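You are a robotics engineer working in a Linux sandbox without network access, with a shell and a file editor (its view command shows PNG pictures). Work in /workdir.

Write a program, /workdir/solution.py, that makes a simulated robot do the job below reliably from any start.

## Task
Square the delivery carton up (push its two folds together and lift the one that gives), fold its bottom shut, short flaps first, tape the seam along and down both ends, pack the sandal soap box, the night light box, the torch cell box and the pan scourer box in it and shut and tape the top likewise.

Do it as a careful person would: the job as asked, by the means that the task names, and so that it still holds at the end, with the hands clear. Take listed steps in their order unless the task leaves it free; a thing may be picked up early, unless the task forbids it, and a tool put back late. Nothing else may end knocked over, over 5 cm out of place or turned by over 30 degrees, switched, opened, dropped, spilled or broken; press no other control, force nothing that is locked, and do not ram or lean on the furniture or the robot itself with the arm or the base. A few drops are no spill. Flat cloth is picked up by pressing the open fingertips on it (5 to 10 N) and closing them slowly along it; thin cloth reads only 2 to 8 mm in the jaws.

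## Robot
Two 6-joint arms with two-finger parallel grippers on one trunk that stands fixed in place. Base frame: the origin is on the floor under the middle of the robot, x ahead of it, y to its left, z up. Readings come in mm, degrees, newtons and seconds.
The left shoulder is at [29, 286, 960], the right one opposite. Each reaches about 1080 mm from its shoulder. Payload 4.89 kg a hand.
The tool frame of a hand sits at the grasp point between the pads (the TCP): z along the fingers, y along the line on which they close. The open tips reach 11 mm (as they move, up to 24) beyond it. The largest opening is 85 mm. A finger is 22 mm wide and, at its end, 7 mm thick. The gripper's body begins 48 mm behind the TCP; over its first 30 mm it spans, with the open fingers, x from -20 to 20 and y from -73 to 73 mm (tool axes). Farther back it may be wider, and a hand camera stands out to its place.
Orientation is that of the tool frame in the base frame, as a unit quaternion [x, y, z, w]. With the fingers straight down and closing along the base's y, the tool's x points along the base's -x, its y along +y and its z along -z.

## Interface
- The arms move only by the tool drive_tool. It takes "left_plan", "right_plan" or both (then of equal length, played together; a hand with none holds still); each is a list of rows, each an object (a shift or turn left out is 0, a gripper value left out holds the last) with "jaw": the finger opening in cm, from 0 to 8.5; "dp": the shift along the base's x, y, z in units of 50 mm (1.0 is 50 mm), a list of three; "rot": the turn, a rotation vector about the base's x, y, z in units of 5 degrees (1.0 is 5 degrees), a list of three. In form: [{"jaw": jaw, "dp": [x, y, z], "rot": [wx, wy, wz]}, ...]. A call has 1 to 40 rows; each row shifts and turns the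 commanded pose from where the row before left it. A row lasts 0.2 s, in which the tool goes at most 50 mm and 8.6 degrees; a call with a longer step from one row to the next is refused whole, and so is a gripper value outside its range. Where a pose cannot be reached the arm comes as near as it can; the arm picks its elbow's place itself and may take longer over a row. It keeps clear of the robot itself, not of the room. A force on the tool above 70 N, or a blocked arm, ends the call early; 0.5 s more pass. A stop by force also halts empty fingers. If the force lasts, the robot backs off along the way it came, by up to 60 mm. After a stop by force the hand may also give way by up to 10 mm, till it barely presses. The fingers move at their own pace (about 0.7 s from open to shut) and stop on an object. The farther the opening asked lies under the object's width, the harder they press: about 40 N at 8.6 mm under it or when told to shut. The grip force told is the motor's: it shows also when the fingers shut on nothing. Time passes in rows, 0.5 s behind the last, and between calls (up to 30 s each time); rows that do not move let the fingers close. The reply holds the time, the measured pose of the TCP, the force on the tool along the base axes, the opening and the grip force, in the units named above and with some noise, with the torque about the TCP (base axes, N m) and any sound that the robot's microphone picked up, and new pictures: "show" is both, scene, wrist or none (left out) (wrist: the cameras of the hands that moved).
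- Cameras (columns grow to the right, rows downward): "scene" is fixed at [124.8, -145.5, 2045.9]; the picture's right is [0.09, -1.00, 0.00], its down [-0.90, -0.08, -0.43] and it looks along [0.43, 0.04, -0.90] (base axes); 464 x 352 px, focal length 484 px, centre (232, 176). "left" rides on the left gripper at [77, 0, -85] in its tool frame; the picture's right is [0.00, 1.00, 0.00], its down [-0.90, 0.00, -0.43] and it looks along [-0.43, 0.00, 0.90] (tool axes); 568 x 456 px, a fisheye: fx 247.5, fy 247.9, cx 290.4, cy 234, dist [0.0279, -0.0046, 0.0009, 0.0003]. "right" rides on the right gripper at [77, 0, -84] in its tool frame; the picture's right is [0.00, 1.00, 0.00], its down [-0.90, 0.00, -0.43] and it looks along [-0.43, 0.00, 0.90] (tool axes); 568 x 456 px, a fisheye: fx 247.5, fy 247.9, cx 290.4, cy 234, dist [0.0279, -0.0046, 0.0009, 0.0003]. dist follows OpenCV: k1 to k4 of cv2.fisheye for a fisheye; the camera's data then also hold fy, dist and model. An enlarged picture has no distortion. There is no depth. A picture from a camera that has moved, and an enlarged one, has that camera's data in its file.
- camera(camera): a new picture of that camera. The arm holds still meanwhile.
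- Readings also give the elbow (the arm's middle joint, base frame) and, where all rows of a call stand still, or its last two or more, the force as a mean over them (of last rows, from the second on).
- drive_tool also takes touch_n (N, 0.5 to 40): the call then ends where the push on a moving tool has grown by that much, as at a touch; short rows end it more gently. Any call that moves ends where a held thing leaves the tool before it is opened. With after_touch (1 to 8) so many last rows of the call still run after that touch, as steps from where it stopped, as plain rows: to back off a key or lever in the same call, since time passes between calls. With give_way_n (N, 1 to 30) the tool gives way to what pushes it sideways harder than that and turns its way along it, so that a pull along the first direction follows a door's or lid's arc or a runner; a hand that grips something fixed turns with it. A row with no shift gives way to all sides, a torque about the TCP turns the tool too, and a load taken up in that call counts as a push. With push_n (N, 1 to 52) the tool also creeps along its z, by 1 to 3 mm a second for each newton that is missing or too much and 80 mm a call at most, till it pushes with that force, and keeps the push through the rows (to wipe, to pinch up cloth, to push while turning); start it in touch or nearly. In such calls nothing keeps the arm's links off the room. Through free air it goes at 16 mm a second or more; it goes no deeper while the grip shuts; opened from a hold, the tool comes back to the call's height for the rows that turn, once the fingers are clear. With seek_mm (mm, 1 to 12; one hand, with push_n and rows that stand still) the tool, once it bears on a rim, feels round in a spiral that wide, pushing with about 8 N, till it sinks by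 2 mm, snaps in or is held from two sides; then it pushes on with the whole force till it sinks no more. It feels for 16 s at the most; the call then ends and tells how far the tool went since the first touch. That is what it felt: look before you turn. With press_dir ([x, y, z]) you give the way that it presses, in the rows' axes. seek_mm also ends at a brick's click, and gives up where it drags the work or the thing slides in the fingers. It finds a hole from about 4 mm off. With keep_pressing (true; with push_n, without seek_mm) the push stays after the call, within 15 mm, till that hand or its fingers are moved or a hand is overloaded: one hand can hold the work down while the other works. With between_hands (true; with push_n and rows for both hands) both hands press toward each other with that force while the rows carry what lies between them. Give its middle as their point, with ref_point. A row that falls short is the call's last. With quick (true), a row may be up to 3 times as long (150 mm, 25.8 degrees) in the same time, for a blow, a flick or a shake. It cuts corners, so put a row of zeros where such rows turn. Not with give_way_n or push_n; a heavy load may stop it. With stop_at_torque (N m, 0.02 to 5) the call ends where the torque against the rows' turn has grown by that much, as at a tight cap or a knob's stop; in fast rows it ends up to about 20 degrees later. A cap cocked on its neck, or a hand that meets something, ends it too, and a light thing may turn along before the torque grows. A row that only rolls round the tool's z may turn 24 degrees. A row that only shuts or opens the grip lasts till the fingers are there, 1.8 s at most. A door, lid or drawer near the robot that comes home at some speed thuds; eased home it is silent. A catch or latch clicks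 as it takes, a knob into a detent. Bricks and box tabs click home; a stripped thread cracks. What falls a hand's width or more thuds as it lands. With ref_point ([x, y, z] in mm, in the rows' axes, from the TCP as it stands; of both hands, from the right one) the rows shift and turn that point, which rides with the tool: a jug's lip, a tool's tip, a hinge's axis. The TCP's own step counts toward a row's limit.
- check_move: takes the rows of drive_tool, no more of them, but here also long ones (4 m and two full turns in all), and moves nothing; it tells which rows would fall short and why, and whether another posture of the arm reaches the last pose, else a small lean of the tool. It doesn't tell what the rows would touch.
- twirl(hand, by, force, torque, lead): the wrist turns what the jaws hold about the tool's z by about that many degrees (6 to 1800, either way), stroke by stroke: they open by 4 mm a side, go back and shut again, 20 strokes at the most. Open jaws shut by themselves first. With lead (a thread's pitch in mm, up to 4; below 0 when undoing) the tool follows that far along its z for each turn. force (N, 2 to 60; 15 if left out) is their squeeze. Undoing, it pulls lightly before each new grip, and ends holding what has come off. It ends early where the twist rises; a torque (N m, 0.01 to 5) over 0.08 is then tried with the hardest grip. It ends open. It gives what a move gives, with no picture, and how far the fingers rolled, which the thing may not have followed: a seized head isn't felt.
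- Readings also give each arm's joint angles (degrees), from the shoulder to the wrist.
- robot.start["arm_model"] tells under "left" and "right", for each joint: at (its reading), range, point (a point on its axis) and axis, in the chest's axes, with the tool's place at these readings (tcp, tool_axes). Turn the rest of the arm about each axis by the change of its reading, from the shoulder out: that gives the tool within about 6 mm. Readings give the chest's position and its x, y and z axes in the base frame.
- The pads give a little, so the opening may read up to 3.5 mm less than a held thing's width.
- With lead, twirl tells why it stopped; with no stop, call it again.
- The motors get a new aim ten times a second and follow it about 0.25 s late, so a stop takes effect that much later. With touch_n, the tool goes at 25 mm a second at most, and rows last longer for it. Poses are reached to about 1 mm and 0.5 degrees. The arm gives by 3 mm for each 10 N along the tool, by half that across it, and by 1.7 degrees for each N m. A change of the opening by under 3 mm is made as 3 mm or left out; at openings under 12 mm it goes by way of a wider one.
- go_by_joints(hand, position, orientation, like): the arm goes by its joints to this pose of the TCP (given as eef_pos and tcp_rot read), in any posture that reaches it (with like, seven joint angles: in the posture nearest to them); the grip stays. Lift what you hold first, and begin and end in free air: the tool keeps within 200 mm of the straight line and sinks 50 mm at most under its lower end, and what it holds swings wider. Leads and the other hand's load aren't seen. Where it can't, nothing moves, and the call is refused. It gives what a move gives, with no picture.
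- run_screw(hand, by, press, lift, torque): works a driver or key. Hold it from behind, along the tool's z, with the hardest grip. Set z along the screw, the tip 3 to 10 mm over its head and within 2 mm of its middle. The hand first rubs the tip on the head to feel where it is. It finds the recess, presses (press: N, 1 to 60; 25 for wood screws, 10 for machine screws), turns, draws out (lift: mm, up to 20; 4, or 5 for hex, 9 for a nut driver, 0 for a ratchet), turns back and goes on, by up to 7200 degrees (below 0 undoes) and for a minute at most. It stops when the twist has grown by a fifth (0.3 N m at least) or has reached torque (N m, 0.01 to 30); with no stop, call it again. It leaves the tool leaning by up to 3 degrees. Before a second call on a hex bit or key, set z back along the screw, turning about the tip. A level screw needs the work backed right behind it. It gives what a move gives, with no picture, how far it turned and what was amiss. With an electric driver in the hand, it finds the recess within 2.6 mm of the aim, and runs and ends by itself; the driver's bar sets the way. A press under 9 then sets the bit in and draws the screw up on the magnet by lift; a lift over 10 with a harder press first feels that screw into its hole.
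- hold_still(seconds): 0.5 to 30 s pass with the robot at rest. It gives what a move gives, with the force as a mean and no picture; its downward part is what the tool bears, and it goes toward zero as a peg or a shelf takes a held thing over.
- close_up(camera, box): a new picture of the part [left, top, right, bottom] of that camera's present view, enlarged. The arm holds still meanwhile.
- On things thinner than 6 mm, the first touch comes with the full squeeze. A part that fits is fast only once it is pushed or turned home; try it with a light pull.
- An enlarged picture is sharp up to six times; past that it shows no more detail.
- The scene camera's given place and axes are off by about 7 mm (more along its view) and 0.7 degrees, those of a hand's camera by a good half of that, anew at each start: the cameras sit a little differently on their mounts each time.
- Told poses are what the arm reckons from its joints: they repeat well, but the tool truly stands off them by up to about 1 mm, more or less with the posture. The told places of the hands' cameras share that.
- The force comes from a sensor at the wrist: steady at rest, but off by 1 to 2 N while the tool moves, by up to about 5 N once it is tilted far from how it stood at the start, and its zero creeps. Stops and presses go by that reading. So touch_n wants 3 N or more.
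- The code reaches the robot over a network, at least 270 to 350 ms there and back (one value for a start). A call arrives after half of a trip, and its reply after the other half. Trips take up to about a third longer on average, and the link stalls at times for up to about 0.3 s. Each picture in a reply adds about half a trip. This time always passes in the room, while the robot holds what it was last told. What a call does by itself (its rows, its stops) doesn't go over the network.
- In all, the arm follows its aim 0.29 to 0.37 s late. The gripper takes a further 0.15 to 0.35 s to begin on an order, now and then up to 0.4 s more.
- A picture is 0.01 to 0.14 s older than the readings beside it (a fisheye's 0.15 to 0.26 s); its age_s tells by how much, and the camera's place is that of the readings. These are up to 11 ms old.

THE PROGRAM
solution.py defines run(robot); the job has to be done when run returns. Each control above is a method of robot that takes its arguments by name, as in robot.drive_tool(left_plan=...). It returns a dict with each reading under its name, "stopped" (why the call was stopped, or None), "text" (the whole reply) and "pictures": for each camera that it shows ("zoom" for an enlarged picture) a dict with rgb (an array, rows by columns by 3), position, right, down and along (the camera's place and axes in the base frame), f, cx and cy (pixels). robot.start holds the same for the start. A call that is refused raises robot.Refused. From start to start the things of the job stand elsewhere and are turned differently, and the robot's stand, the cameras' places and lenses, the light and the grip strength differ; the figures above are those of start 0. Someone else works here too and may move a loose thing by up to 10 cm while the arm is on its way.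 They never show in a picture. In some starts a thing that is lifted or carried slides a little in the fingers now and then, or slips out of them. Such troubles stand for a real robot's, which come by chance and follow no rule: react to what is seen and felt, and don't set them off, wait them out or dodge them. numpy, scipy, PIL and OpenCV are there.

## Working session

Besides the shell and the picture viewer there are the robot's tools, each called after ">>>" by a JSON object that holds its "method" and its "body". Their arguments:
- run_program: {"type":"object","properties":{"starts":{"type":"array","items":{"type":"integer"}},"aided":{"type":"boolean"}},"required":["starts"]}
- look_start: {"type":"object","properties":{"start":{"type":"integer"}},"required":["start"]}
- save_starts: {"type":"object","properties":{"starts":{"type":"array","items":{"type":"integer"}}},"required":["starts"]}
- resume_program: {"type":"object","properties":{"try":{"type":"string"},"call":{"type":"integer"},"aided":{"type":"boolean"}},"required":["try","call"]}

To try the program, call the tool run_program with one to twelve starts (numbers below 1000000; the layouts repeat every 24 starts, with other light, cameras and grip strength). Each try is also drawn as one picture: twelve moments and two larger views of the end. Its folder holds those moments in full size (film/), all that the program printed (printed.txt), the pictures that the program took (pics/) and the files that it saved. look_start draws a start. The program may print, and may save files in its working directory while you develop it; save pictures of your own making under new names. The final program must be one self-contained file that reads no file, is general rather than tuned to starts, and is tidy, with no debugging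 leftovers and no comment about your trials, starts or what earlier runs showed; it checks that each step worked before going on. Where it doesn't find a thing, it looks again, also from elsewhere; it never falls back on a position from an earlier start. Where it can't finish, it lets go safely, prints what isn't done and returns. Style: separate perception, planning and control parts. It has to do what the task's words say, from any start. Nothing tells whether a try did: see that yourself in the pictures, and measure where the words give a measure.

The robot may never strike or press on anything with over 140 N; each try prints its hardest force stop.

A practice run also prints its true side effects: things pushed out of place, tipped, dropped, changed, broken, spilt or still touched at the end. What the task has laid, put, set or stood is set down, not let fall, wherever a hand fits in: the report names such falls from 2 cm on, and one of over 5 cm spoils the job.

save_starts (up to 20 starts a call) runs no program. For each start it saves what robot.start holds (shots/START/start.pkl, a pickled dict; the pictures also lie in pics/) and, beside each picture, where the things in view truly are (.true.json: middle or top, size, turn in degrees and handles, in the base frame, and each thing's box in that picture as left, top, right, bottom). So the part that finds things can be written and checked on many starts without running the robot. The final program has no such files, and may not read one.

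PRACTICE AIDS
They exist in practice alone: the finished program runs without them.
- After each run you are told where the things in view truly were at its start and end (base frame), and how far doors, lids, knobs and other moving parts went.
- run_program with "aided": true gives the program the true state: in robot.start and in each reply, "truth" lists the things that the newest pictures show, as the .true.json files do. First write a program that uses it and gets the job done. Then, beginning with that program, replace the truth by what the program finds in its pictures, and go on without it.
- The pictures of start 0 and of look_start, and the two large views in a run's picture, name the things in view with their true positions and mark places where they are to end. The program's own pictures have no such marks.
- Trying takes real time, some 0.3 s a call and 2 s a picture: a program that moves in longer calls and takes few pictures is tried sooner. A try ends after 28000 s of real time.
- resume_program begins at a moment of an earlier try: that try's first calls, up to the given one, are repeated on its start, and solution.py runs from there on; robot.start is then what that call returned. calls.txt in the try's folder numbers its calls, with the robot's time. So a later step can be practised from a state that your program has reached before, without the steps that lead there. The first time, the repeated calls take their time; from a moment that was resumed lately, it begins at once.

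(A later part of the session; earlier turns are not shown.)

```bash
cd /workdir && cat src/55_planner* src/60_control*
```

```text
# ======================================================================================
# Planning: clearances, the choice of manoeuvres and places, and routes through free air
# ======================================================================================
AMPLE, ROUTE_GAP = 25.0, 15.0
DETOURS = np.array([(0, 0, 70), (0, 0, 160), (-130, 0, 50)])
Roadmap = namedtuple("Roadmap", "ends moves lengths remaining")
REST = {"left": pose_of([430, 330, 1180], -X, -Z), "right": pose_of([430, -560, 1180], -X, -Z)}


class Obstacles:
    """Convex solids as their faces' planes."""

    def __init__(self, solids):
        faces = [np.unique(ConvexHull(solid).equations.round(3), axis=0) for solid in solids]
        most = max(map(len, faces), default=1)
        padded = [np.vstack([f, np.repeat(f[:1], most - len(f), 0)]) for f in faces]
        self.planes = np.array(padded + [[[0, 0, 0, 999]] * most], np.float32)

    def gap(self, centres, radii=0.0):
        """The least gap of balls [..., n, 3] to the solids; a little short by their edges."""
        beyond = centres.astype(np.float32) @ self.planes[..., :3].reshape(-1, 3).T + self.planes[..., 3].ravel()
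        return (beyond.reshape(*centres.shape[:-1], *self.planes.shape[:2]).max(-1).min(-1) - radii).min(-1)


class Space:
    """The room as it is believed to be. `handled` may be touched by the hands; `absent` is not there."""

    def __init__(self, scene, handled=None, reserved=(), absent=()):
        def solids(things):
            return [apply(scene.pose(thing), solid) for thing in things for solid in thing.solids()]

        present = [thing for thing in scene.things() if thing not in absent]
        self.scene, self.other_arm = scene, None
        self.handled = Obstacles(solids([thing for thing in present if thing is handled]))
        self.others = Obstacles(solids([thing for thing in present if thing is not handled]) + list(reserved))

    def margin(self, body, touching=False):
        """The least of an arm's room and its gaps to the things and the table."""
        radii = body.radii + np.pad(LINK_BULGES, (0, len(body.radii) - len(LINK_BULGES)))
        low = body.centres[..., 2] - radii - self.scene.height
        gaps = self.others.gap(body.centres, radii)
        if touching:
            low, gaps = low[..., :FINGERS.start], gaps + 5
        return np.minimum.reduce([body.room, gaps, low.min(-1),
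                                  self.handled.gap(body.centres[..., ARM, :], radii[ARM])])

    def margins(self, manoeuvre, frames):
        """How much room a manoeuvre leaves when it is done in each of the frames [n, 4, 4]."""
        keys = {hand: [] for hand in manoeuvre.jaws}
        for phase, share in itertools.product(manoeuvre.phases.values(), (0, 0.35, 0.7, 1)):
            if share == 1 or max(map(len, phase.values())) > 3:
                for hand, poses in keys.items():
                    poses.append(phase[hand][round(share * (len(phase[hand]) - 1))] if hand in phase else poses[-1])
        bodies = [arm_body(hand, frames[:, None] @ np.array(poses), manoeuvre.jaws[hand], manoeuvre.loads.get(hand))
                  for hand, poses in keys.items()]
        margins = [self.margin(body, touching=True).min(-1) for body in bodies]
        margins += [180 - abs(np.diff(body.joints, axis=-2)).max((-1, -2), initial=0) for body in bodies]
        if len(bodies) == 2 or self.other_arm:
            a, b = bodies[0], self.other_arm or bodies[1]
            margins.append(ball_gap(a, b).min(-1) + manoeuvre.slack)
            if manoeuvre.slack:
                margins += [ball_gap(a, b, ARM).min(-1), ball_gap(b, a, ARM).min(-1)]
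        if manoeuvre.swept is not None:
            margins.append(self.others.gap(apply(frames, manoeuvre.swept)) + 10)
        return np.minimum.reduce(margins)

    def best(self, options, frame, now=None):
        """The roomiest option, carried into the base frame, and its margin. Of equals, the one nearest to `now`."""
        def effort(option):
            hover = option.phases["hover"]
            return sum(abs(inverse_kinematics(hand, frame @ hover[hand][0])[0] - inverse_kinematics(hand, now[hand])[0]).max()
                       for hand in hover) if now else 0

        margins = [self.margins(option, frame[None])[0] for option in options]
        merits = [min(margin, AMPLE) - option.cost - 0.03 * effort(option) - 0.15 * k
                  for k, (margin, option) in enumerate(zip(margins, options))]
        option = options[np.argmax(merits)]
        phases = {name: {hand: frame @ poses for hand, poses in phase.items()} for name, phase in option.phases.items()}
        return option._replace(phases=phases), margins[np.argmax(merits)]

    def paired(self, steps, frame):
        """Two-handed options, made of the roomiest of each hand's."""
        tops = [sorted(options, key=lambda option: -min(self.margins(option, frame[None])[0], AMPLE))[:2] for options in steps]
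        return [joined(*pair) for pair in itertools.product(*tops)]

    def room_for(self, steps, frame):
        return min(self.best(options, frame)[1] for options in steps)

    def ranked_places(self, places, solids, steps, gap):
        """Of `places`, listed by preference, those where a shape stands free and all steps can be done, best first.

        A step is a list of options. Yields places with their margins.
        """
        outline_points = np.vstack([np.vstack(solids)] + [(solid + np.roll(solid, k, 0)) / 2 for solid in solids for k in (1, 2, 4)])
        frames = planar(places, self.scene.height)
        footing = AMPLE + np.minimum(self.scene.room_on_table(apply(frames, np.vstack(solids))).min(-1) - 5, 0) / 2.5
        places, frames, footing = (values[footing > 0] for values in (places, frames, footing))
        later = []
        for first in range(0, len(places), 150):
            chunk = slice(first, first + 150)
            margins = np.minimum(self.others.gap(apply(frames[chunk], outline_points)) - gap + AMPLE / 2, footing[chunk])
            for options in steps:
                reached = np.full(len(margins), -999.0)
                for option in options:
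                    wanting = (margins > 0) & (reached < margins)
                    if wanting.any():
                        reached[wanting] = np.maximum(reached[wanting], self.margins(option, frames[chunk][wanting]))
                margins = np.minimum(margins, reached)
            yield from ((place, margin) for place, margin in zip(places[chunk], margins) if margin >= AMPLE)
            later += [(place, margin) for place, margin in zip(places[chunk], margins) if 0 < margin < AMPLE]
        yield from sorted(later, key=lambda entry: -entry[1])

    def route(self, starts, goals, jaws, loads, still):
        """Both hands' poses along a way, by the joints, from `starts` to `goals` that keeps clear of everything.

        The hands named in `still` make no detours.
        """
        random = np.random.default_rng(0)
        for scattered in (0, 5, 12):
            detours = np.vstack([DETOURS, random.normal([-50, 0, 60], 110, (scattered, 3))])
            way = common_way(*(self._roadmap(hand, starts[hand], goals[hand], jaws[hand], loads.get(hand),
                                             None if hand in still else detours) for hand in HANDS))
            if way:
                return way
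        raise Failed("there is no clear way for the arms")

    def _roadmap(self, hand, start, goal, jaw, load, detours):
        """An arm's clear moves between stations; the first two stations are its start and its goal."""
        ends = arm_body(hand, np.array([start, goal]), jaw, load)
        stations = ends.joints
        if detours is not None:
            others = arm_body(hand, np.vstack([REST[hand][None], shift(detours) @ start, shift(detours) @ goal]), jaw, load)
            stations = np.vstack([stations, others.joints[self.margin(others) > 0]])
        first, second = np.triu_indices(len(stations))
        t = np.linspace(0, 1, 25)[:, None]
        poses = forward_kinematics(hand, (1 - t) * stations[first, None] + t * stations[second, None])[0]
        body = arm_body(hand, poses, jaw, load)
        clear = (self.margin(body) >= wanted_gap(body.centres, ends.centres, self.margin(ends))).all(-1)
        travels = np.linalg.norm(np.diff(body.centres, axis=1), axis=-1).max(-1).sum(-1)
        moves, lengths = {}, np.full((len(stations),) * 2, np.inf)
        for k in np.flatnonzero(clear):
            for key, order in (((first[k], second[k]), 1), ((second[k], first[k]), -1)):
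                moves[key], lengths[key] = (poses[k, ::order], body._replace(centres=body.centres[k, ::order])), travels[k]
        remaining = lengths[:, 1]
        for _ in stations:
            remaining = (lengths + remaining).min(-1)
        return Roadmap(ends, moves, lengths, remaining)


def wanted_gap(centres, end_centres, end_gaps):
    """The gap that balls [..., n, 3] should keep along a way. Near its two ends it may be as small as there."""
    away = np.linalg.norm(centres[..., None, :, :] - end_centres, axis=-1).max(-1)
    return np.minimum(ROUTE_GAP, (end_gaps - 4 + 0.08 * away).min(-1))


def common_way(left, right):
    """The shortest way through both arms' roadmaps on which they keep clear of each other, or None."""
    end_centres, end_gaps = np.hstack([left.ends.centres, right.ends.centres]), ball_gap(left.ends, right.ends)
    queue, reached = [(0, 0, ((0, 0), (0, 0)))], set()
    for _ in range(6000):
        if not queue:
            break
        _, cost, way = heapq.heappop(queue)
        (i, j), (k, m) = way[-2:]
        if (k, m) in reached:
            continue
        a, b = left.moves[i, k][1], right.moves[j, m][1]
        if (ball_gap(a, b) < wanted_gap(np.hstack([a.centres, b.centres]), end_centres, end_gaps)).any():
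            continue
        if (k, m) == (1, 1):
            return {hand: np.vstack([roadmap.moves[key][0] for key in zip(stations[1:], stations[2:])])
                    for hand, roadmap, stations in zip(HANDS, (left, right), zip(*way))}
        reached.add((k, m))
        costs = cost + 40 + left.lengths[k][:, None] + right.lengths[m]
        totals = costs + left.remaining[:, None] + right.remaining
        for station in map(tuple, np.argwhere(np.isfinite(totals)).tolist()):
            if station not in reached:
                heapq.heappush(queue, (totals[station], costs[station], way + (station,)))
    return None


def overhead_way(starts, goals):
    """The direct way by the joints, for hands that are high above everything."""
    t = np.linspace(0, 1, 49)[:, None]
    return {hand: forward_kinematics(hand, (1 - t) * inverse_kinematics(hand, starts[hand])[0]
                                     + t * inverse_kinematics(hand, goals[hand])[0])[0] for hand in HANDS}


def places_near(place, reach, step, yaws, pivot=0.0):
    """Places about `place`, the nearest first. `pivot` is the shape's middle along its x."""
    steps = np.arange(-reach, reach + 1, step)
    offsets = grid(steps, steps, np.asarray(yaws) - place[2])
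    offsets = offsets[np.argsort(np.linalg.norm(offsets * [1, 1, 2], axis=1), kind="stable")]
    return place + offsets + pivot * (heading(place[2]) - heading(place[2] + offsets[:, 2]))


# ======================================================================================
# Control: the arms' moves
# ======================================================================================
class Slipped(Failed):
    """A held thing has left the fingers."""


def rows_between(a, b, step):
    """How many rows of at most `step` mm, and a turn to match, lead from one pose to another."""
    move, rotvec = difference(a, b)
    return max(np.linalg.norm(move) / step, np.linalg.norm(rotvec) / np.clip(step / 4, 3, 8.2))


class Arms:
    """Drives both tools along lists of poses and keeps the latest readings."""

    def __init__(self, robot):
        self.robot, self.reply = robot, robot.start
        self.aim = {hand: self.measured(hand) for hand in HANDS}
        self.jaw = {hand: 85.0 for hand in HANDS}
        self.carrying = set()
        self.sounds = ""

    def measured(self, hand):
        pose = shift(self.reply[f"{hand}_eef_pos"])
        pose[:3, :3] = Rotation.from_quat(self.reply[f"{hand}_tcp_rot"]).as_matrix()
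        return pose

    def force(self, hand):
        return np.array(self.reply[f"{hand}_ft_force"], float)

    def width(self, hand):
        return self.reply[f"{hand}_width"]

    def picture(self, camera):
        return self.robot.camera(camera=camera)["pictures"][camera]

    def wait(self, seconds):
        self.reply = self.robot.hold_still(seconds=seconds)

    def set_jaws(self, **jaws):
        self.jaw.update(jaws)
        self.move({hand: self.aim[hand][None] for hand in jaws}, settle=2)

    def nudge(self, step=10, touch=None, **shifts):
        return self.move({hand: moved(self.aim[hand][None], by) for hand, by in shifts.items()}, step, touch, settle=2)

    def move(self, paths, step=25, touch=None, settle=0):
        """Take the hands through their poses, in step with each other. Returns whether a touch ended it."""
        rows, goal_of_row = {hand: [] for hand in paths}, []
        for k in range(max(map(len, paths.values()))):
            goals = {hand: path[min(k, len(path) - 1)] for hand, path in paths.items()}
            count = max(1, math.ceil(max(rows_between(self.aim[hand], goals[hand], step) for hand in paths)))
            for hand, goal in goals.items():
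                move, rotvec = difference(self.aim[hand], goal)
                rows[hand] += [self._row(hand, move / count, rotvec / count)] * count
            self.aim.update(goals)
            goal_of_row += [k] * count
        for hand in paths:
            rows[hand] += [self._row(hand, 0 * Z, 0 * Z)] * settle
        goal_of_row += goal_of_row[-1:] * settle
        for first in range(0, len(goal_of_row), 40):
            stop = self._drive({hand: plan[first:first + 40] for hand, plan in rows.items()}, touch)
            if stop and "held thing left" in stop:
                row, hand = re.search(r"row (\d+) \((\w+) hand", stop).groups()
                if hand in self.carrying:
                    raise Slipped(f"what the {hand} hand held has slipped out")
                k = goal_of_row[min(first + int(row), len(goal_of_row)) - 1]
                return self.move({hand: path[min(k, len(path) - 1):] for hand, path in paths.items()}, step, touch, settle)
            if stop and touch and "changed by" in stop:
                return True
            if stop:
                raise Failed(stop)
        for hand in paths:
            if rows_between(self.aim[hand], self.measured(hand), 30) > 1:
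                self.forget_aims()
                raise Failed(f"the {hand} hand did not get where it was sent")
        return False

    def glide(self, paths, step):
        """Follow a dense way through free air in as few rows as its speed allows."""
        kept, last = [], 0
        for k in range(1, len(paths["left"])):
            if k - 1 > last and max(rows_between(path[last], path[k], step) for path in paths.values()) > 1:
                last = k - 1
                kept.append(last)
        self.move({hand: path[kept + [-1]] for hand, path in paths.items()}, step, settle=2)

    def forget_aims(self, hands=HANDS):
        """Go on from where the tools are, as the robot does after a stop."""
        self.aim.update({hand: self.measured(hand) for hand in hands})

    def press_down(self, hand, force, unloaded):
        """Lower a hand until it presses with about `force`; `unloaded` is the reading in free air. Returns how far it went."""
        top = self.aim[hand][2, 3]
        for _ in range(8):
            missing = force - (self.force(hand) - unloaded)[2]
            if missing < 3:
                return top - self.aim[hand][2, 3]
            self.nudge(3, **{hand: -Z * min(missing / 3, 5)})
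        raise Failed(f"the {hand} hand finds nothing firm to press on")

    def _row(self, hand, move, rotvec):
        return {"jaw": float(self.jaw[hand]) / 10, "dp": (move / 50).tolist(), "rot": (rotvec / 5).tolist()}

    def _drive(self, rows, touch):
        options = {"touch_n": touch} if touch else {}
        self.reply = self.robot.drive_tool(**{f"{hand}_plan": plan for hand, plan in rows.items()}, **options)
        self.sounds += " ".join(re.findall(r"heard:.*", self.reply["text"]))
        if self.reply["stopped"]:
            self.forget_aims()
        return self.reply["stopped"]


class Roller:
    """Rolls the gun along legs of its track, pressed on with a steady force.

    The arm is a spring, much softer across the gun than along it, so the roller is sent that much too deep.
    What the force readings show to be amiss is kept as an offset for the legs that follow.
    """
    GIVE_ALONG, GIVE_ACROSS, SAG = 0.45, 1.5, 3.5

    def __init__(self, arms, frame, grip, unloaded):
        """`unloaded` holds the force readings in free air at the first and at the last lean."""
        self.arms, self.frame, self.grip, self.unloaded = arms, frame, grip, unloaded
        self.offset = np.zeros(3)

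    def _drive(self, leg, step):
        """Returns the force at the leg's end, and by how much the arm gives there for each newton."""
        along = leaning(leg.leans - 10, X)
        across = np.cross(-Y, along)
        give = sum(softness * axis * dot(axis, leg.normals)[:, None]
                   for softness, axis in ((self.GIVE_ALONG, along), (self.GIVE_ACROSS, across)))
        sag = self.SAG * across * (sind(leg.leans) - sind(START_LEAN))
        poses = gun_poses(leg._replace(points=leg.points + self.offset - leg.forces * give + sag), self.grip)
        self.arms.move(dict(right=self.frame @ poses), step, settle=3)
        share = (leg.leans[-1, 0] - START_LEAN) / (END_LEAN - START_LEAN)
        load = self.arms.force("right") - (1 - share) * self.unloaded[0] - share * self.unloaded[1]
        return load @ self.frame[:3, :3] @ leg.normals[-1], give[-1] @ leg.normals[-1]

    def roll(self, leg, step=6, correct=True):
        """Roll one leg and, at its end, set the force right."""
        felt, give = self._drive(leg, step)
        for _ in range(6 * correct):
            excess = felt - leg.forces[-1, 0]
            if abs(excess) < 0.15 * leg.forces[-1, 0]:
                break
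            self.offset += leg.normals[-1] * np.clip(0.8 * excess * give, -5, 5)
            if np.linalg.norm(self.offset) > 22 or self.arms.width("right") > 27:
                raise Failed("the roller does not meet the carton where it should")
            felt, give = self._drive(Leg(*(part[-1:] for part in leg)), 3)
```

```bash
cd /workdir && cat src/70_job*
```

```text
# ======================================================================================
# The job
# ======================================================================================
SURVEY = [{"left": (560, 120, 1150, 180), "right": (560, -440, 1150, 180)},
          {"left": (580, 0, 1090, 90), "right": (580, -340, 1090, 270)},
          {"left": (580, 0, 1090, 250), "right": (580, -360, 1090, 110)}]
WORK_YAWS = np.arange(-100, -19, 10)
Hold = namedtuple("Hold", "thing grip balls")


class NoPlace(Failed):
    """A thing cannot be brought to any place that suits what is to be done."""


class Worker:
    """Looking, travelling and approaching: what all steps of the job have in common."""

    def __init__(self, robot):
        self.arms, self.scene = Arms(robot), Scene()
        self.cameras = {name: Camera() for name in (*HANDS, "scene")}
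        self.held = {}
        self.reserved = {}  # places that are kept free for the gun

    def space(self, handled=None):
        kept = [] if handled is self.scene.gun else self.reserved.values()
        return Space(self.scene, handled, [apply(planar(place, self.scene.height), solid) for place in kept for solid in GUN_BULK])

    def look(self, cameras):
        return [View(self.arms.picture(name), self.cameras[name]) for name in cameras]

    def take(self, hand, thing, grip, balls):
        self.held[hand] = Hold(thing, grip, balls)
        self.arms.carrying.add(hand)

    def release(self, hand, jaw):
        self.held.pop(hand, None)
        self.arms.carrying.discard(hand)
        self.arms.set_jaws(**{hand: jaw})

    def travel(self, goals, jaws=None, keep=()):
        """Bring hands through free air to their goals. A hand with none goes to rest, unless it is to `keep` still."""
        arms = self.arms
        goals = {**REST, **{hand: arms.aim[hand] for hand in keep}, **goals}
        jaws = {hand: jaw for hand, jaw in (jaws or {}).items() if hand not in self.held}
        widest = {hand: max(jaws.get(hand, 0), min(arms.width(hand), 85)) for hand in HANDS}
        loads = {hand: load_of(hold.balls, hold.grip) for hand, hold in self.held.items()}
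        way = Space(self.scene, absent=[hold.thing for hold in self.held.values()]).route(arms.aim, goals, widest, loads, keep)
        arms.jaw.update(jaws)
        arms.glide(way, 36 if self.held else 48)
        arms.forget_aims([hand for hand in HANDS if hand not in keep])

    def survey_views(self, offset=0 * Z):
        """Pictures of the whole table, from above all that stands on it."""
        arms, views = self.arms, []
        for stations in SURVEY:
            goals = {hand: pose_of(station[:3] + offset, heading(station[3]), -Z) for hand, station in stations.items()}
            if self.scene.table.place is None:
                arms.glide(overhead_way(arms.aim, goals), 48)
            else:
                self.travel(goals, dict(left=85, right=85))
            views += self.look(HANDS)
        return views

    def view_from(self, distance, **lookouts):
        """Pictures taken by hands, each of its own point and from one of its azimuths."""
        space, goals = self.space(), {}
        for hand, (target, azimuths) in lookouts.items():
            plan, margin = space.best(lookout_options(hand, target, distance, azimuths), np.eye(4), self.arms.aim)
            if margin > 5:
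                goals[hand] = plan.phases["hover"][hand][0]
                space.other_arm = arm_body(hand, goals[hand], 85)
        self.travel(goals, dict(left=85, right=85))
        return self.look(goals)

    def inspect(self, thing):
        """Find a thing anew, from farther and farther off. Returns how far it has moved."""
        scene, views = self.scene, []
        hands = HANDS if thing is scene.carton else ["right" if thing is scene.gun else "left"]
        hands = [hand for hand in hands if hand not in self.held]
        target = apply(scene.pose(thing), np.vstack(thing.solids())).mean(0)
        for distance, azimuths in ((330, (135, 110, 160, 80)), (430, (80, 110, 50, 160))):
            views += self.view_from(distance, **{hand: (target, -SIDES[hand] * np.array(azimuths)) for hand in hands})
            if len(views) > (thing is scene.carton):
                shifted = scene.follow(thing, views)
                if shifted is not None:
                    return shifted
        if not scene.discover(thing, self.survey_views()):
            raise Failed(f"the {thing.name} is not to be seen")
        return math.inf

    def choose(self, thing, options):
        plan, margin = self.space(thing).best(options, self.scene.pose(thing), self.arms.aim)
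        if margin < -6:
            raise Failed(f"there is no room to work on the {thing.name}")
        return plan

    def approach(self, thing, options):
        """Hover over a thing and make sure that it is still there. `options` makes the manoeuvres to choose from."""
        trusted = False
        for _ in range(5):
            plan = self.choose(thing, options())
            self.travel({hand: poses[0] for hand, poses in plan.phases["hover"].items()}, plan.jaws)
            shifted = 0 if trusted else self.scene.confirm(thing, self.look(plan.phases["hover"]))
            if shifted is None:
                trusted = self.inspect(thing) < UNMOVED
            elif shifted <= UNMOVED:
                again = self.choose(thing, options())
                if all(rows_between(poses[0], self.arms.aim[hand], 25) < 1 for hand, poses in again.phases["hover"].items()):
                    return again
                return plan
        raise Failed(f"the {thing.name} does not keep still")

    def find_place(self, thing, places, solids, wishes, gap, way_there):
        """The best place for a thing to which one of the manoeuvres `way_there(target)` can bring it.

        A wish is a list of steps that are to be done there; a later wish is a humbler one.
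        """
        space, pose = self.space(thing), self.scene.pose(thing)
        for steps in wishes:
            enough = 3 if steps is wishes[-1] else 14
            for place, margin in itertools.islice(space.ranked_places(places, solids, steps, gap), 60):
                target = np.linalg.inv(pose) @ planar(place, self.scene.height)
                if margin > enough and space.best(way_there(target), pose)[1] > min(enough, 8):
                    return place
        raise NoPlace(f"there is no place to work on the {thing.name}")

    def back_off(self):
        """Raise the hands clear of whatever they were at, as far as the shelf lets them."""
        arms = self.arms
        arms.forget_aims()
        if self.scene.table.place is None:
            return
        overhead = Space(self.scene, absent=[thing for thing in self.scene.things() if thing is not self.scene.table])
        for height in (20, 40, 60):
            lifts = {}
            for (hand, aim), way in itertools.product(arms.aim.items(), (Z, Z - X)):
                if aim[2, 3] < 1150 and overhead.margin(arm_body(hand, shift(height * way) @ aim, 85), touching=True) > 0:
                    lifts.setdefault(hand, height * way)
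            if lifts:
                arms.nudge(15, touch=30, **lifts)


class Job(Worker):
    def __init__(self, robot):
        super().__init__(robot)
        self.middle = LYING  # the height of the middle of the carton's walls
        self.bend = 0  # how many times the short flaps have been bent on this end of the carton
        self.gun_home = None  # where the gun belongs while it is parked elsewhere

    @property
    def rim(self):
        return self.middle + HALF_WALL

    def steps(self):
        def shutting(end):
            return [(f"fold the {end} shut", self.shut_flaps), (f"tape the {end}", self.tape_seam)]

        return [("find the things", self.find_things), ("make the tape gun ready", self.ready_gun),
                ("make room round the carton", self.make_room), ("square the carton up", self.square_up),
                ("stand the carton up", self.stand_up), *shutting("bottom"),
                ("lay the carton on its side", self.lay_down), ("set the carton on its bottom", self.set_upright),
                ("open the top", self.splay_flaps),
                *[(f"pack the {box.name}", functools.partial(self.pack, box)) for box in self.scene.boxes],
                *shutting("top"), ("put the tape gun back", self.return_gun), ("clear the hands", lambda: self.travel({}))]

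    # ---- finding ----
    def find_things(self):
        scene, views = self.scene, []
        drawn_in = {hand: X * min(0, 560 - aim[0, 3]) for hand, aim in self.arms.aim.items()}  # from under the shelf
        self.arms.move({hand: moved(aim[None], drawn_in[hand], drawn_in[hand] + Z * (1150 - aim[2, 3]))
                        for hand, aim in self.arms.aim.items()}, 30)
        for offset in (0 * Z, -80 * Y + 60 * Z, -90 * X + 90 * Y):
            scene.table.place = None
            views += self.survey_views(offset)
            views += self.look(["scene"])
            missing = scene.survey(views)
            if not missing:
                break
        else:
            raise Failed("not to be seen: " + ", ".join(thing.name for thing in missing))
        plan = self.choose(scene.carton, feeling_options())
        (hand, ready), = plan.phases["ready"].items()
        self.travel({hand: plan.phases["hover"][hand][0]}, plan.jaws)
        self.arms.move({hand: ready}, 20, settle=2)
        if not self.arms.nudge(2, touch=4, **{hand: -45 * Z}):
            raise Failed("the table is not where it seemed to be")
        self.arms.wait(0.5)
        scene.correct_height(self.arms.measured(hand)[2, 3] - tip_length(60), views)
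        self.arms.move(plan.phases["hover"])

    # ---- squaring ----
    def make_room(self):
        """Slide the flat carton to where it can be squared, if it does not lie there already."""
        arms, scene, carton = self.arms, self.scene, self.scene.carton
        steps = [squaring_options(FLAT)]

        def options(target):
            return self.space(carton).paired(dragging_steps(target), scene.pose(carton))

        for _ in range(4):
            if self.space(carton).room_for(steps, scene.pose(carton)) > 2:
                return
            places = places_near(carton.place, 180, 20, np.arange(-130, -29, 10), FLAT_MIDDLE)
            try:
                place = self.find_place(carton, places, carton.solids(), [steps], 10, options)
            except NoPlace:
                self.park_gun(100)
                continue
            plan = self.approach(carton, lambda: options(np.linalg.inv(scene.pose(carton)) @ planar(place, scene.height)))
            unloaded = {hand: arms.force(hand) for hand in HANDS}
            arms.move({hand: poses[:1] for hand, poses in plan.phases["press"].items()})
            arms.move(plan.phases["press"], 3, settle=2)
            sunk = {hand: arms.press_down(hand, 7, unloaded[hand]) for hand in HANDS}
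            arms.move({hand: shift(-sunk[hand] * Z) @ poses for hand, poses in plan.phases["drag"].items()}, 7)
            arms.move(plan.phases["leave"])
            carton.place = place
            self.inspect(carton)
        raise Failed("the flat carton does not slide")

    def square_up(self):
        arms, carton = self.arms, self.scene.carton
        if len(carton.form):
            self.inspect(carton)
        angle = carton.form[0] if len(carton.form) else FLAT
        plan = self.approach(carton, lambda: squaring_options(angle))
        if arms.move(plan.phases["ready"], 12, touch=15):
            raise Failed("a hand met something beside the carton")
        carton.become([("card", tube_shape)], [90], [20], others=[[FLAT], [30], [60]])
        arms.move(plan.phases["squeeze"], 4)
        if arms.move(plan.phases["lift"], 6, touch=30):
            raise Failed("neither fold gives")
        arms.move(plan.phases["let go"], 15)
        arms.move(plan.phases["bend"], 7)
        arms.wait(20)
        arms.move(plan.phases["leave"], 12)
        corner = np.linalg.inv(self.scene.pose(carton)) @ plan.phases["lift"]["left"][-1] @ [-11, 0, tip_length(60), 1]
        carton.place = carton.place + (corner[0] + 117) * heading(carton.place[2])
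        self.inspect(carton)
        if abs(carton.form[0] - 90) > 5:
            raise Failed("the carton does not stay square")

    # ---- turning the carton ----
    def bring(self, steps, later=()):
        """Move the carton, if need be, to where these steps can be done, and if possible the later ones too."""
        carton = self.scene.carton
        if self.space(carton).room_for(steps, self.scene.pose(carton)) < 2:
            self.carry(0, self.middle, carton.solids(), [[*later, *steps], steps][not later:])
            self.inspect(carton)

    def turn_carton(self, turns, middle, solids, wishes):
        """Give the carton a quarter turn that leaves its walls' middle at the height `middle`."""
        try:
            self.carry(turns, middle, solids, wishes)
        except NoPlace:
            self.bring(carrying_steps(self.middle, np.eye(4), middle, turns))
            self.carry(turns, middle, solids, wishes)

    def carry(self, turns, middle, solids, wishes):
        """Clamp the carton between the hands, turn it and set it down at the best place for what follows."""
        arms, scene, carton = self.arms, self.scene, self.scene.carton

        def options(target):
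            return self.space(carton).paired(carrying_steps(self.middle, target, middle, turns), scene.pose(carton))

        places = places_near(carton.place, 250, 25, WORK_YAWS)
        place = self.find_place(carton, places, solids, [steps + clamping_steps(middle) for steps in wishes], 25, options)
        plan = self.approach(carton, lambda: options(np.linalg.inv(scene.pose(carton)) @ planar(place, scene.height)))

        def squeeze(along):
            return (arms.force("right") - arms.force("left") - unloaded) @ along / 2

        arms.move({hand: poses[:1] for hand, poses in plan.phases["near"].items()}, settle=2)
        unloaded = arms.force("right") - arms.force("left")
        arms.move(plan.phases["near"], 6)
        arms.move(plan.phases["squeeze"], 2, settle=2)
        if squeeze(heading(carton.place[2])) < 8:
            arms.move({hand: poses[::-1] for hand, poses in plan.phases["near"].items()}, 8)
            raise Failed("the hands have no hold on the carton")
        arms.move(plan.phases["carry"], 14)
        arms.move(plan.phases["lower"], 8)
        arms.move(plan.phases["release"], 5)
        arms.move(plan.phases["leave"])
        carton.place, carton.views, self.middle = place, [], middle

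    def stand_up(self):
        folding, taping = folding_steps(RIM_ON_FLAPS), taping_steps(RIM_ON_FLAPS)
        self.turn_carton(1, ON_FLAPS, standing_shape(RIM_ON_FLAPS, 0, 0, 0, 0), [taping + folding, folding, []])
        self.expect_flaps(0, 0)

    def lay_down(self):
        self.turn_carton(-1, LYING, lying_shape(1), [carrying_steps(LYING, np.eye(4), ON_BOTTOM, -1), []])
        self.scene.carton.become([("card", lying_shape(1))])
        self.inspect(self.scene.carton)

    def set_upright(self):
        if self.gun_home is not None:
            self.reserved["home"] = self.gun_home
        packing = packing_steps() + folding_steps(RIM_ON_BOTTOM)
        self.turn_carton(-1, ON_BOTTOM, standing_shape(RIM_ON_BOTTOM, 0, 0, -25, -25), [taping_steps(RIM_ON_BOTTOM) + packing, packing, []])
        self.bend = 0
        self.expect_flaps(0, 0)

    # ---- the flaps ----
    def assume_flaps(self, short, long):
        self.scene.carton.become([("card", functools.partial(standing_shape, self.rim))], [short, short, long, long], [4, 4, 8, 8])

    def expect_flaps(self, short, long):
        """Look at the standing carton, whose flaps should be near these angles. Returns the long flaps' angles."""
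        self.assume_flaps(short, long)
        self.inspect(self.scene.carton)
        return self.scene.carton.form[2:]

    def splay_flaps(self):
        self.bring(packing_steps())
        plan = self.approach(self.scene.carton, lambda: splaying_options(self.rim))
        if self.arms.move(plan.phases["ready"], 15, touch=12) or self.arms.move(plan.phases["bend"], 6, touch=20):
            raise Failed("the long flaps do not give")
        self.arms.wait(4)
        self.arms.move(plan.phases["leave"], 20)
        if self.expect_flaps(0, -24).max() > -12:
            raise Failed("the long flaps have sprung back")

    def shut_flaps(self):
        arms, carton = self.arms, self.scene.carton
        self.bring(folding_steps(self.rim), taping_steps(self.rim))
        long = carton.form[2:].mean()
        plan = self.approach(carton, lambda: short_folding_options(self.rim, min(153 + 3 * self.bend, 160)))
        self.bend += 1
        if arms.move(plan.phases["ready"], 15, touch=12) or arms.move(plan.phases["fold"], 8, touch=25):
            raise Failed("the short flaps do not give")
        arms.move(plan.phases["bend"], 5, touch=16)
        arms.wait(min(12 * self.bend, 30))
        arms.move(plan.phases["leave"], 20)
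        self.expect_flaps(90, long)

        plan = self.approach(carton, lambda: long_folding_options(self.rim))
        if arms.move(plan.phases["ready"], 15, touch=12) or arms.move(plan.phases["begin"], 8, touch=18):
            arms.move({hand: poses[::-1] for hand, poses in plan.phases["ready"].items()}, 15)
            raise Failed("the short flaps are in the long ones' way")
        arms.move(plan.phases["fold"], 6, touch=25)
        arms.wait(8)
        arms.move(plan.phases["leave"], 20)
        if self.expect_flaps(90, 53).min() < 35:
            raise Failed("the long flaps have sprung back")

    # ---- the tape gun ----
    def grip_gun(self, options):
        arms, gun = self.arms, self.scene.gun
        plan = self.approach(gun, options)
        if arms.move(plan.phases["reach"], 12, touch=12):
            raise Failed("the fingers met something by the tape gun")
        arms.set_jaws(right=0)
        if not 15 < arms.width("right") < 26:
            arms.set_jaws(right=50)
            raise Failed("the fingers missed the tape gun's handle")
        self.take("right", gun, np.linalg.inv(self.scene.pose(gun)) @ arms.aim["right"], GUN_BALLS)
        self.reserved["rest"] = gun.place
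        return plan

    def pick_gun(self):
        plan = self.grip_gun(lambda: gun_handling_options(gun_grip(TAPING_TILT)))
        self.arms.move(plan.phases["lift"], 15, settle=2)
        self.check_gun()

    def check_gun(self):
        """See how the gun sits in the fingers now."""
        hold = self.held["right"]
        grip = gun_in_hand(self.look(["right"]), self.arms.measured("right"), hold.grip)
        if self.arms.width("right") < 12:
            raise Slipped("the tape gun has slipped out")
        if grip is None:
            raise Failed("the tape gun sits askew in the fingers")
        self.held["right"] = hold._replace(grip=grip)
        return grip

    def put_gun(self, place):
        arms, gun = self.arms, self.scene.gun
        frame = planar(place, self.scene.height)
        self.travel(dict(right=shift(110 * Z) @ frame @ self.held["right"].grip))
        grip = gun_in_hand(self.look(["right"]), arms.measured("right"), self.held["right"].grip)
        down = frame @ (self.held["right"].grip if grip is None else grip)
        arms.move(dict(right=moved(down[None], 110 * Z, 25 * Z)), 20, settle=2)
        arms.move(dict(right=moved(down[None], -4 * Z)), 2.5, touch=4)
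        gun.place, gun.views = np.array(place), []
        self.release("right", 50)
        arms.nudge(20, right=90 * Z - 25 * heading(place[2]))
        self.reserved.pop("rest", None)

    def slide_gun(self, place):
        """Returns where the gun lay."""
        scene, gun = self.scene, self.scene.gun
        plan = self.grip_gun(lambda: gun_sliding_options(np.linalg.inv(scene.pose(gun)) @ planar(place, scene.height)))
        if self.arms.move(plan.phases["slide"], 5, touch=15):
            raise Failed("the tape gun does not slide")
        gun.place, gun.views = np.array(place), []
        self.release("right", 50)
        self.arms.move(plan.phases["leave"], 20)
        return self.reserved.pop("rest")

    def park_gun(self, gap):
        """Move the gun to where the arm can take it for taping and it lies `gap` clear of everything."""
        gun = self.scene.gun
        places = places_near(gun.place, 240, 20, gun.place[2] + np.arange(-45, 46, 15))
        wishes = [[gun_handling_options(gun_grip(TAPING_TILT))]]
        former = self.slide_gun(self.find_place(gun, places, GUN_BULK, wishes, gap, gun_sliding_options))
        if self.gun_home is None:
            self.gun_home = former

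    def ready_gun(self):
        gun = self.scene.gun
        if self.space(gun).best(gun_handling_options(gun_grip(TAPING_TILT)), self.scene.pose(gun))[1] < 3:
            self.park_gun(35)

    def return_gun(self):
        if self.gun_home is not None:
            self.slide_gun(self.gun_home)
            self.gun_home = None

    # ---- taping ----
    def tape_seam(self):
        self.ready_gun()
        self.bring(taping_steps(self.rim))
        self.pick_gun()
        self.lay_tape()
        self.put_gun(self.reserved["rest"])
        carton = self.scene.carton
        ends = apply(self.scene.pose(carton), grid((-HALF_LENGTH, HALF_LENGTH), [0], [self.rim]))
        azimuths = carton.place[2] + np.array([0, -20, 20, -40, 40])
        views = self.view_from(290, left=(ends[0], azimuths + 180), right=(ends[1], azimuths))
        if self.scene.follow(carton, views) is None:
            self.inspect(carton)
        bare = untaped(views, self.scene.pose(carton), self.rim)
        if bare:
            raise Failed("the tape is missing on " + " and ".join(bare))

    def lay_tape(self):
        arms, carton, track = self.arms, self.scene.carton, roller_track(self.rim)
        grip = self.held["right"].grip
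        self.travel(dict(right=(shift(90 * Z) @ self.scene.pose(carton) @ gun_poses(track["over"], grip))[0]))
        arms.wait(0.6)
        unloaded_at_end = arms.force("right")
        self.approach(carton, lambda: tape_start_options(self.rim, grip))
        grip = self.check_gun()
        plan = self.choose(carton, tape_start_options(self.rim, grip))
        frame, unloaded = self.scene.pose(carton), arms.force("left")
        arms.move(plan.phases["hold"], 10, settle=2)
        arms.press_down("left", 22, unloaded)
        arms.move(plan.phases["ready"], 15, settle=4)
        roller = Roller(arms, frame, grip, (arms.force("right"), unloaded_at_end))
        arms.sounds = ""
        for leg in ("press", "up", "onto", "near third"):
            roller.roll(track[leg])
        arms.move(plan.phases["let go"], 15)
        self.assume_flaps(90, 90)
        self.travel({}, keep=["right"])
        for leg in ("middle third", "far third"):
            roller.roll(track[leg])

        plan = self.choose(carton, tape_end_options(self.rim, grip))
        self.travel(dict(left=plan.phases["hover"]["left"][0]), plan.jaws, keep=["right"])
        unloaded = arms.force("left")
        arms.move(plan.phases["hold"], 10, settle=2)
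        arms.press_down("left", 25, unloaded)
        for leg in ("over", "half down", "down"):
            roller.roll(track[leg], 4)
        arms.sounds = ""
        for tip in CUT_TIPS:
            if "snap" not in arms.sounds:
                roller.roll(track["cut", tip], correct=False)
        arms.nudge(6, right=-25 * frame[:3, 0])
        arms.move(plan.phases["away"], 15)
        arms.move(plan.phases["let go"], 15)

    # ---- packing ----
    def pack(self, box):
        arms, carton, goods = self.arms, self.scene.carton, box.parts[0][0]
        width = goods.size[1]
        self.bring(packing_steps()[1:])
        if box.place is not None:
            plan = self.approach(box, lambda: picking_options(goods))
            if arms.move(plan.phases["reach"], 10, touch=8):
                raise Failed(f"the fingers met something by the {box.name}")
            arms.set_jaws(left=width - 5)
            if arms.reply["left_finger_force"] < 5:
                arms.set_jaws(left=width + 18)
                raise Failed(f"the fingers missed the {box.name}")
            self.take("left", box, box_grip(goods, 1), box_balls(goods))
            arms.move(plan.phases["lift"], 15)

            plan = self.approach(carton, lambda: placing_options(goods))
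            if arms.reply["left_finger_force"] < 5:
                raise Slipped(f"the {box.name} has slipped out")
            if arms.move(plan.phases["enter"], 12, touch=6):
                raise Failed(f"the {box.name} does not go in")
            arms.move(plan.phases["lower"], 3, touch=4)
            box.place = None
            self.release("left", width + 6)
            arms.move(plan.phases["leave"], 20)
        if goods is TORCH_CELLS:
            plan = self.approach(carton, lambda: pushing_options(goods))
            if arms.move(plan.phases["enter"], 12, touch=6):
                raise Failed(f"the {box.name} is not where it was put")
            arms.move(plan.phases["push"], 4, touch=8)
            arms.move(plan.phases["leave"], 20)
        self.inspect(carton)

    # ---- when a step goes wrong ----
    def recover(self, trouble):
        """Get the hands clear and empty, so that a step can begin anew."""
        if isinstance(trouble, Slipped):
            for hand in list(self.held):
                self.release(hand, 85)
        self.back_off()
        if "right" in self.held:
            self.put_gun(self.reserved["rest"])
        if "left" in self.held:
            box, grip, _ = self.held["left"]
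            down = self.scene.pose(box) @ shift(TRAY_FLOOR * Z) @ grip
            self.travel(dict(left=shift(120 * Z) @ down))
            self.arms.move(dict(left=down[None]), 5, touch=5)
            self.release("left", self.arms.width("left") + 18)
            self.arms.nudge(20, left=100 * Z)


def run(robot):
    job = Job(robot)
    steps = job.steps()
    for done, (name, step) in enumerate(steps):
        for tries_left in (2, 1, 0):
            try:
                step()
                break
            except (Failed, robot.Refused) as trouble:
                print(f"Could not {name}: {trouble}")
                with contextlib.suppress(Failed, robot.Refused):
                    job.recover(trouble)
        else:
            with contextlib.suppress(Failed, robot.Refused):
                job.return_gun()
                job.travel({})
            print("Not done:", "; ".join(name for name, _ in steps[done:]))
            return
    print("The carton is packed and taped.")
```

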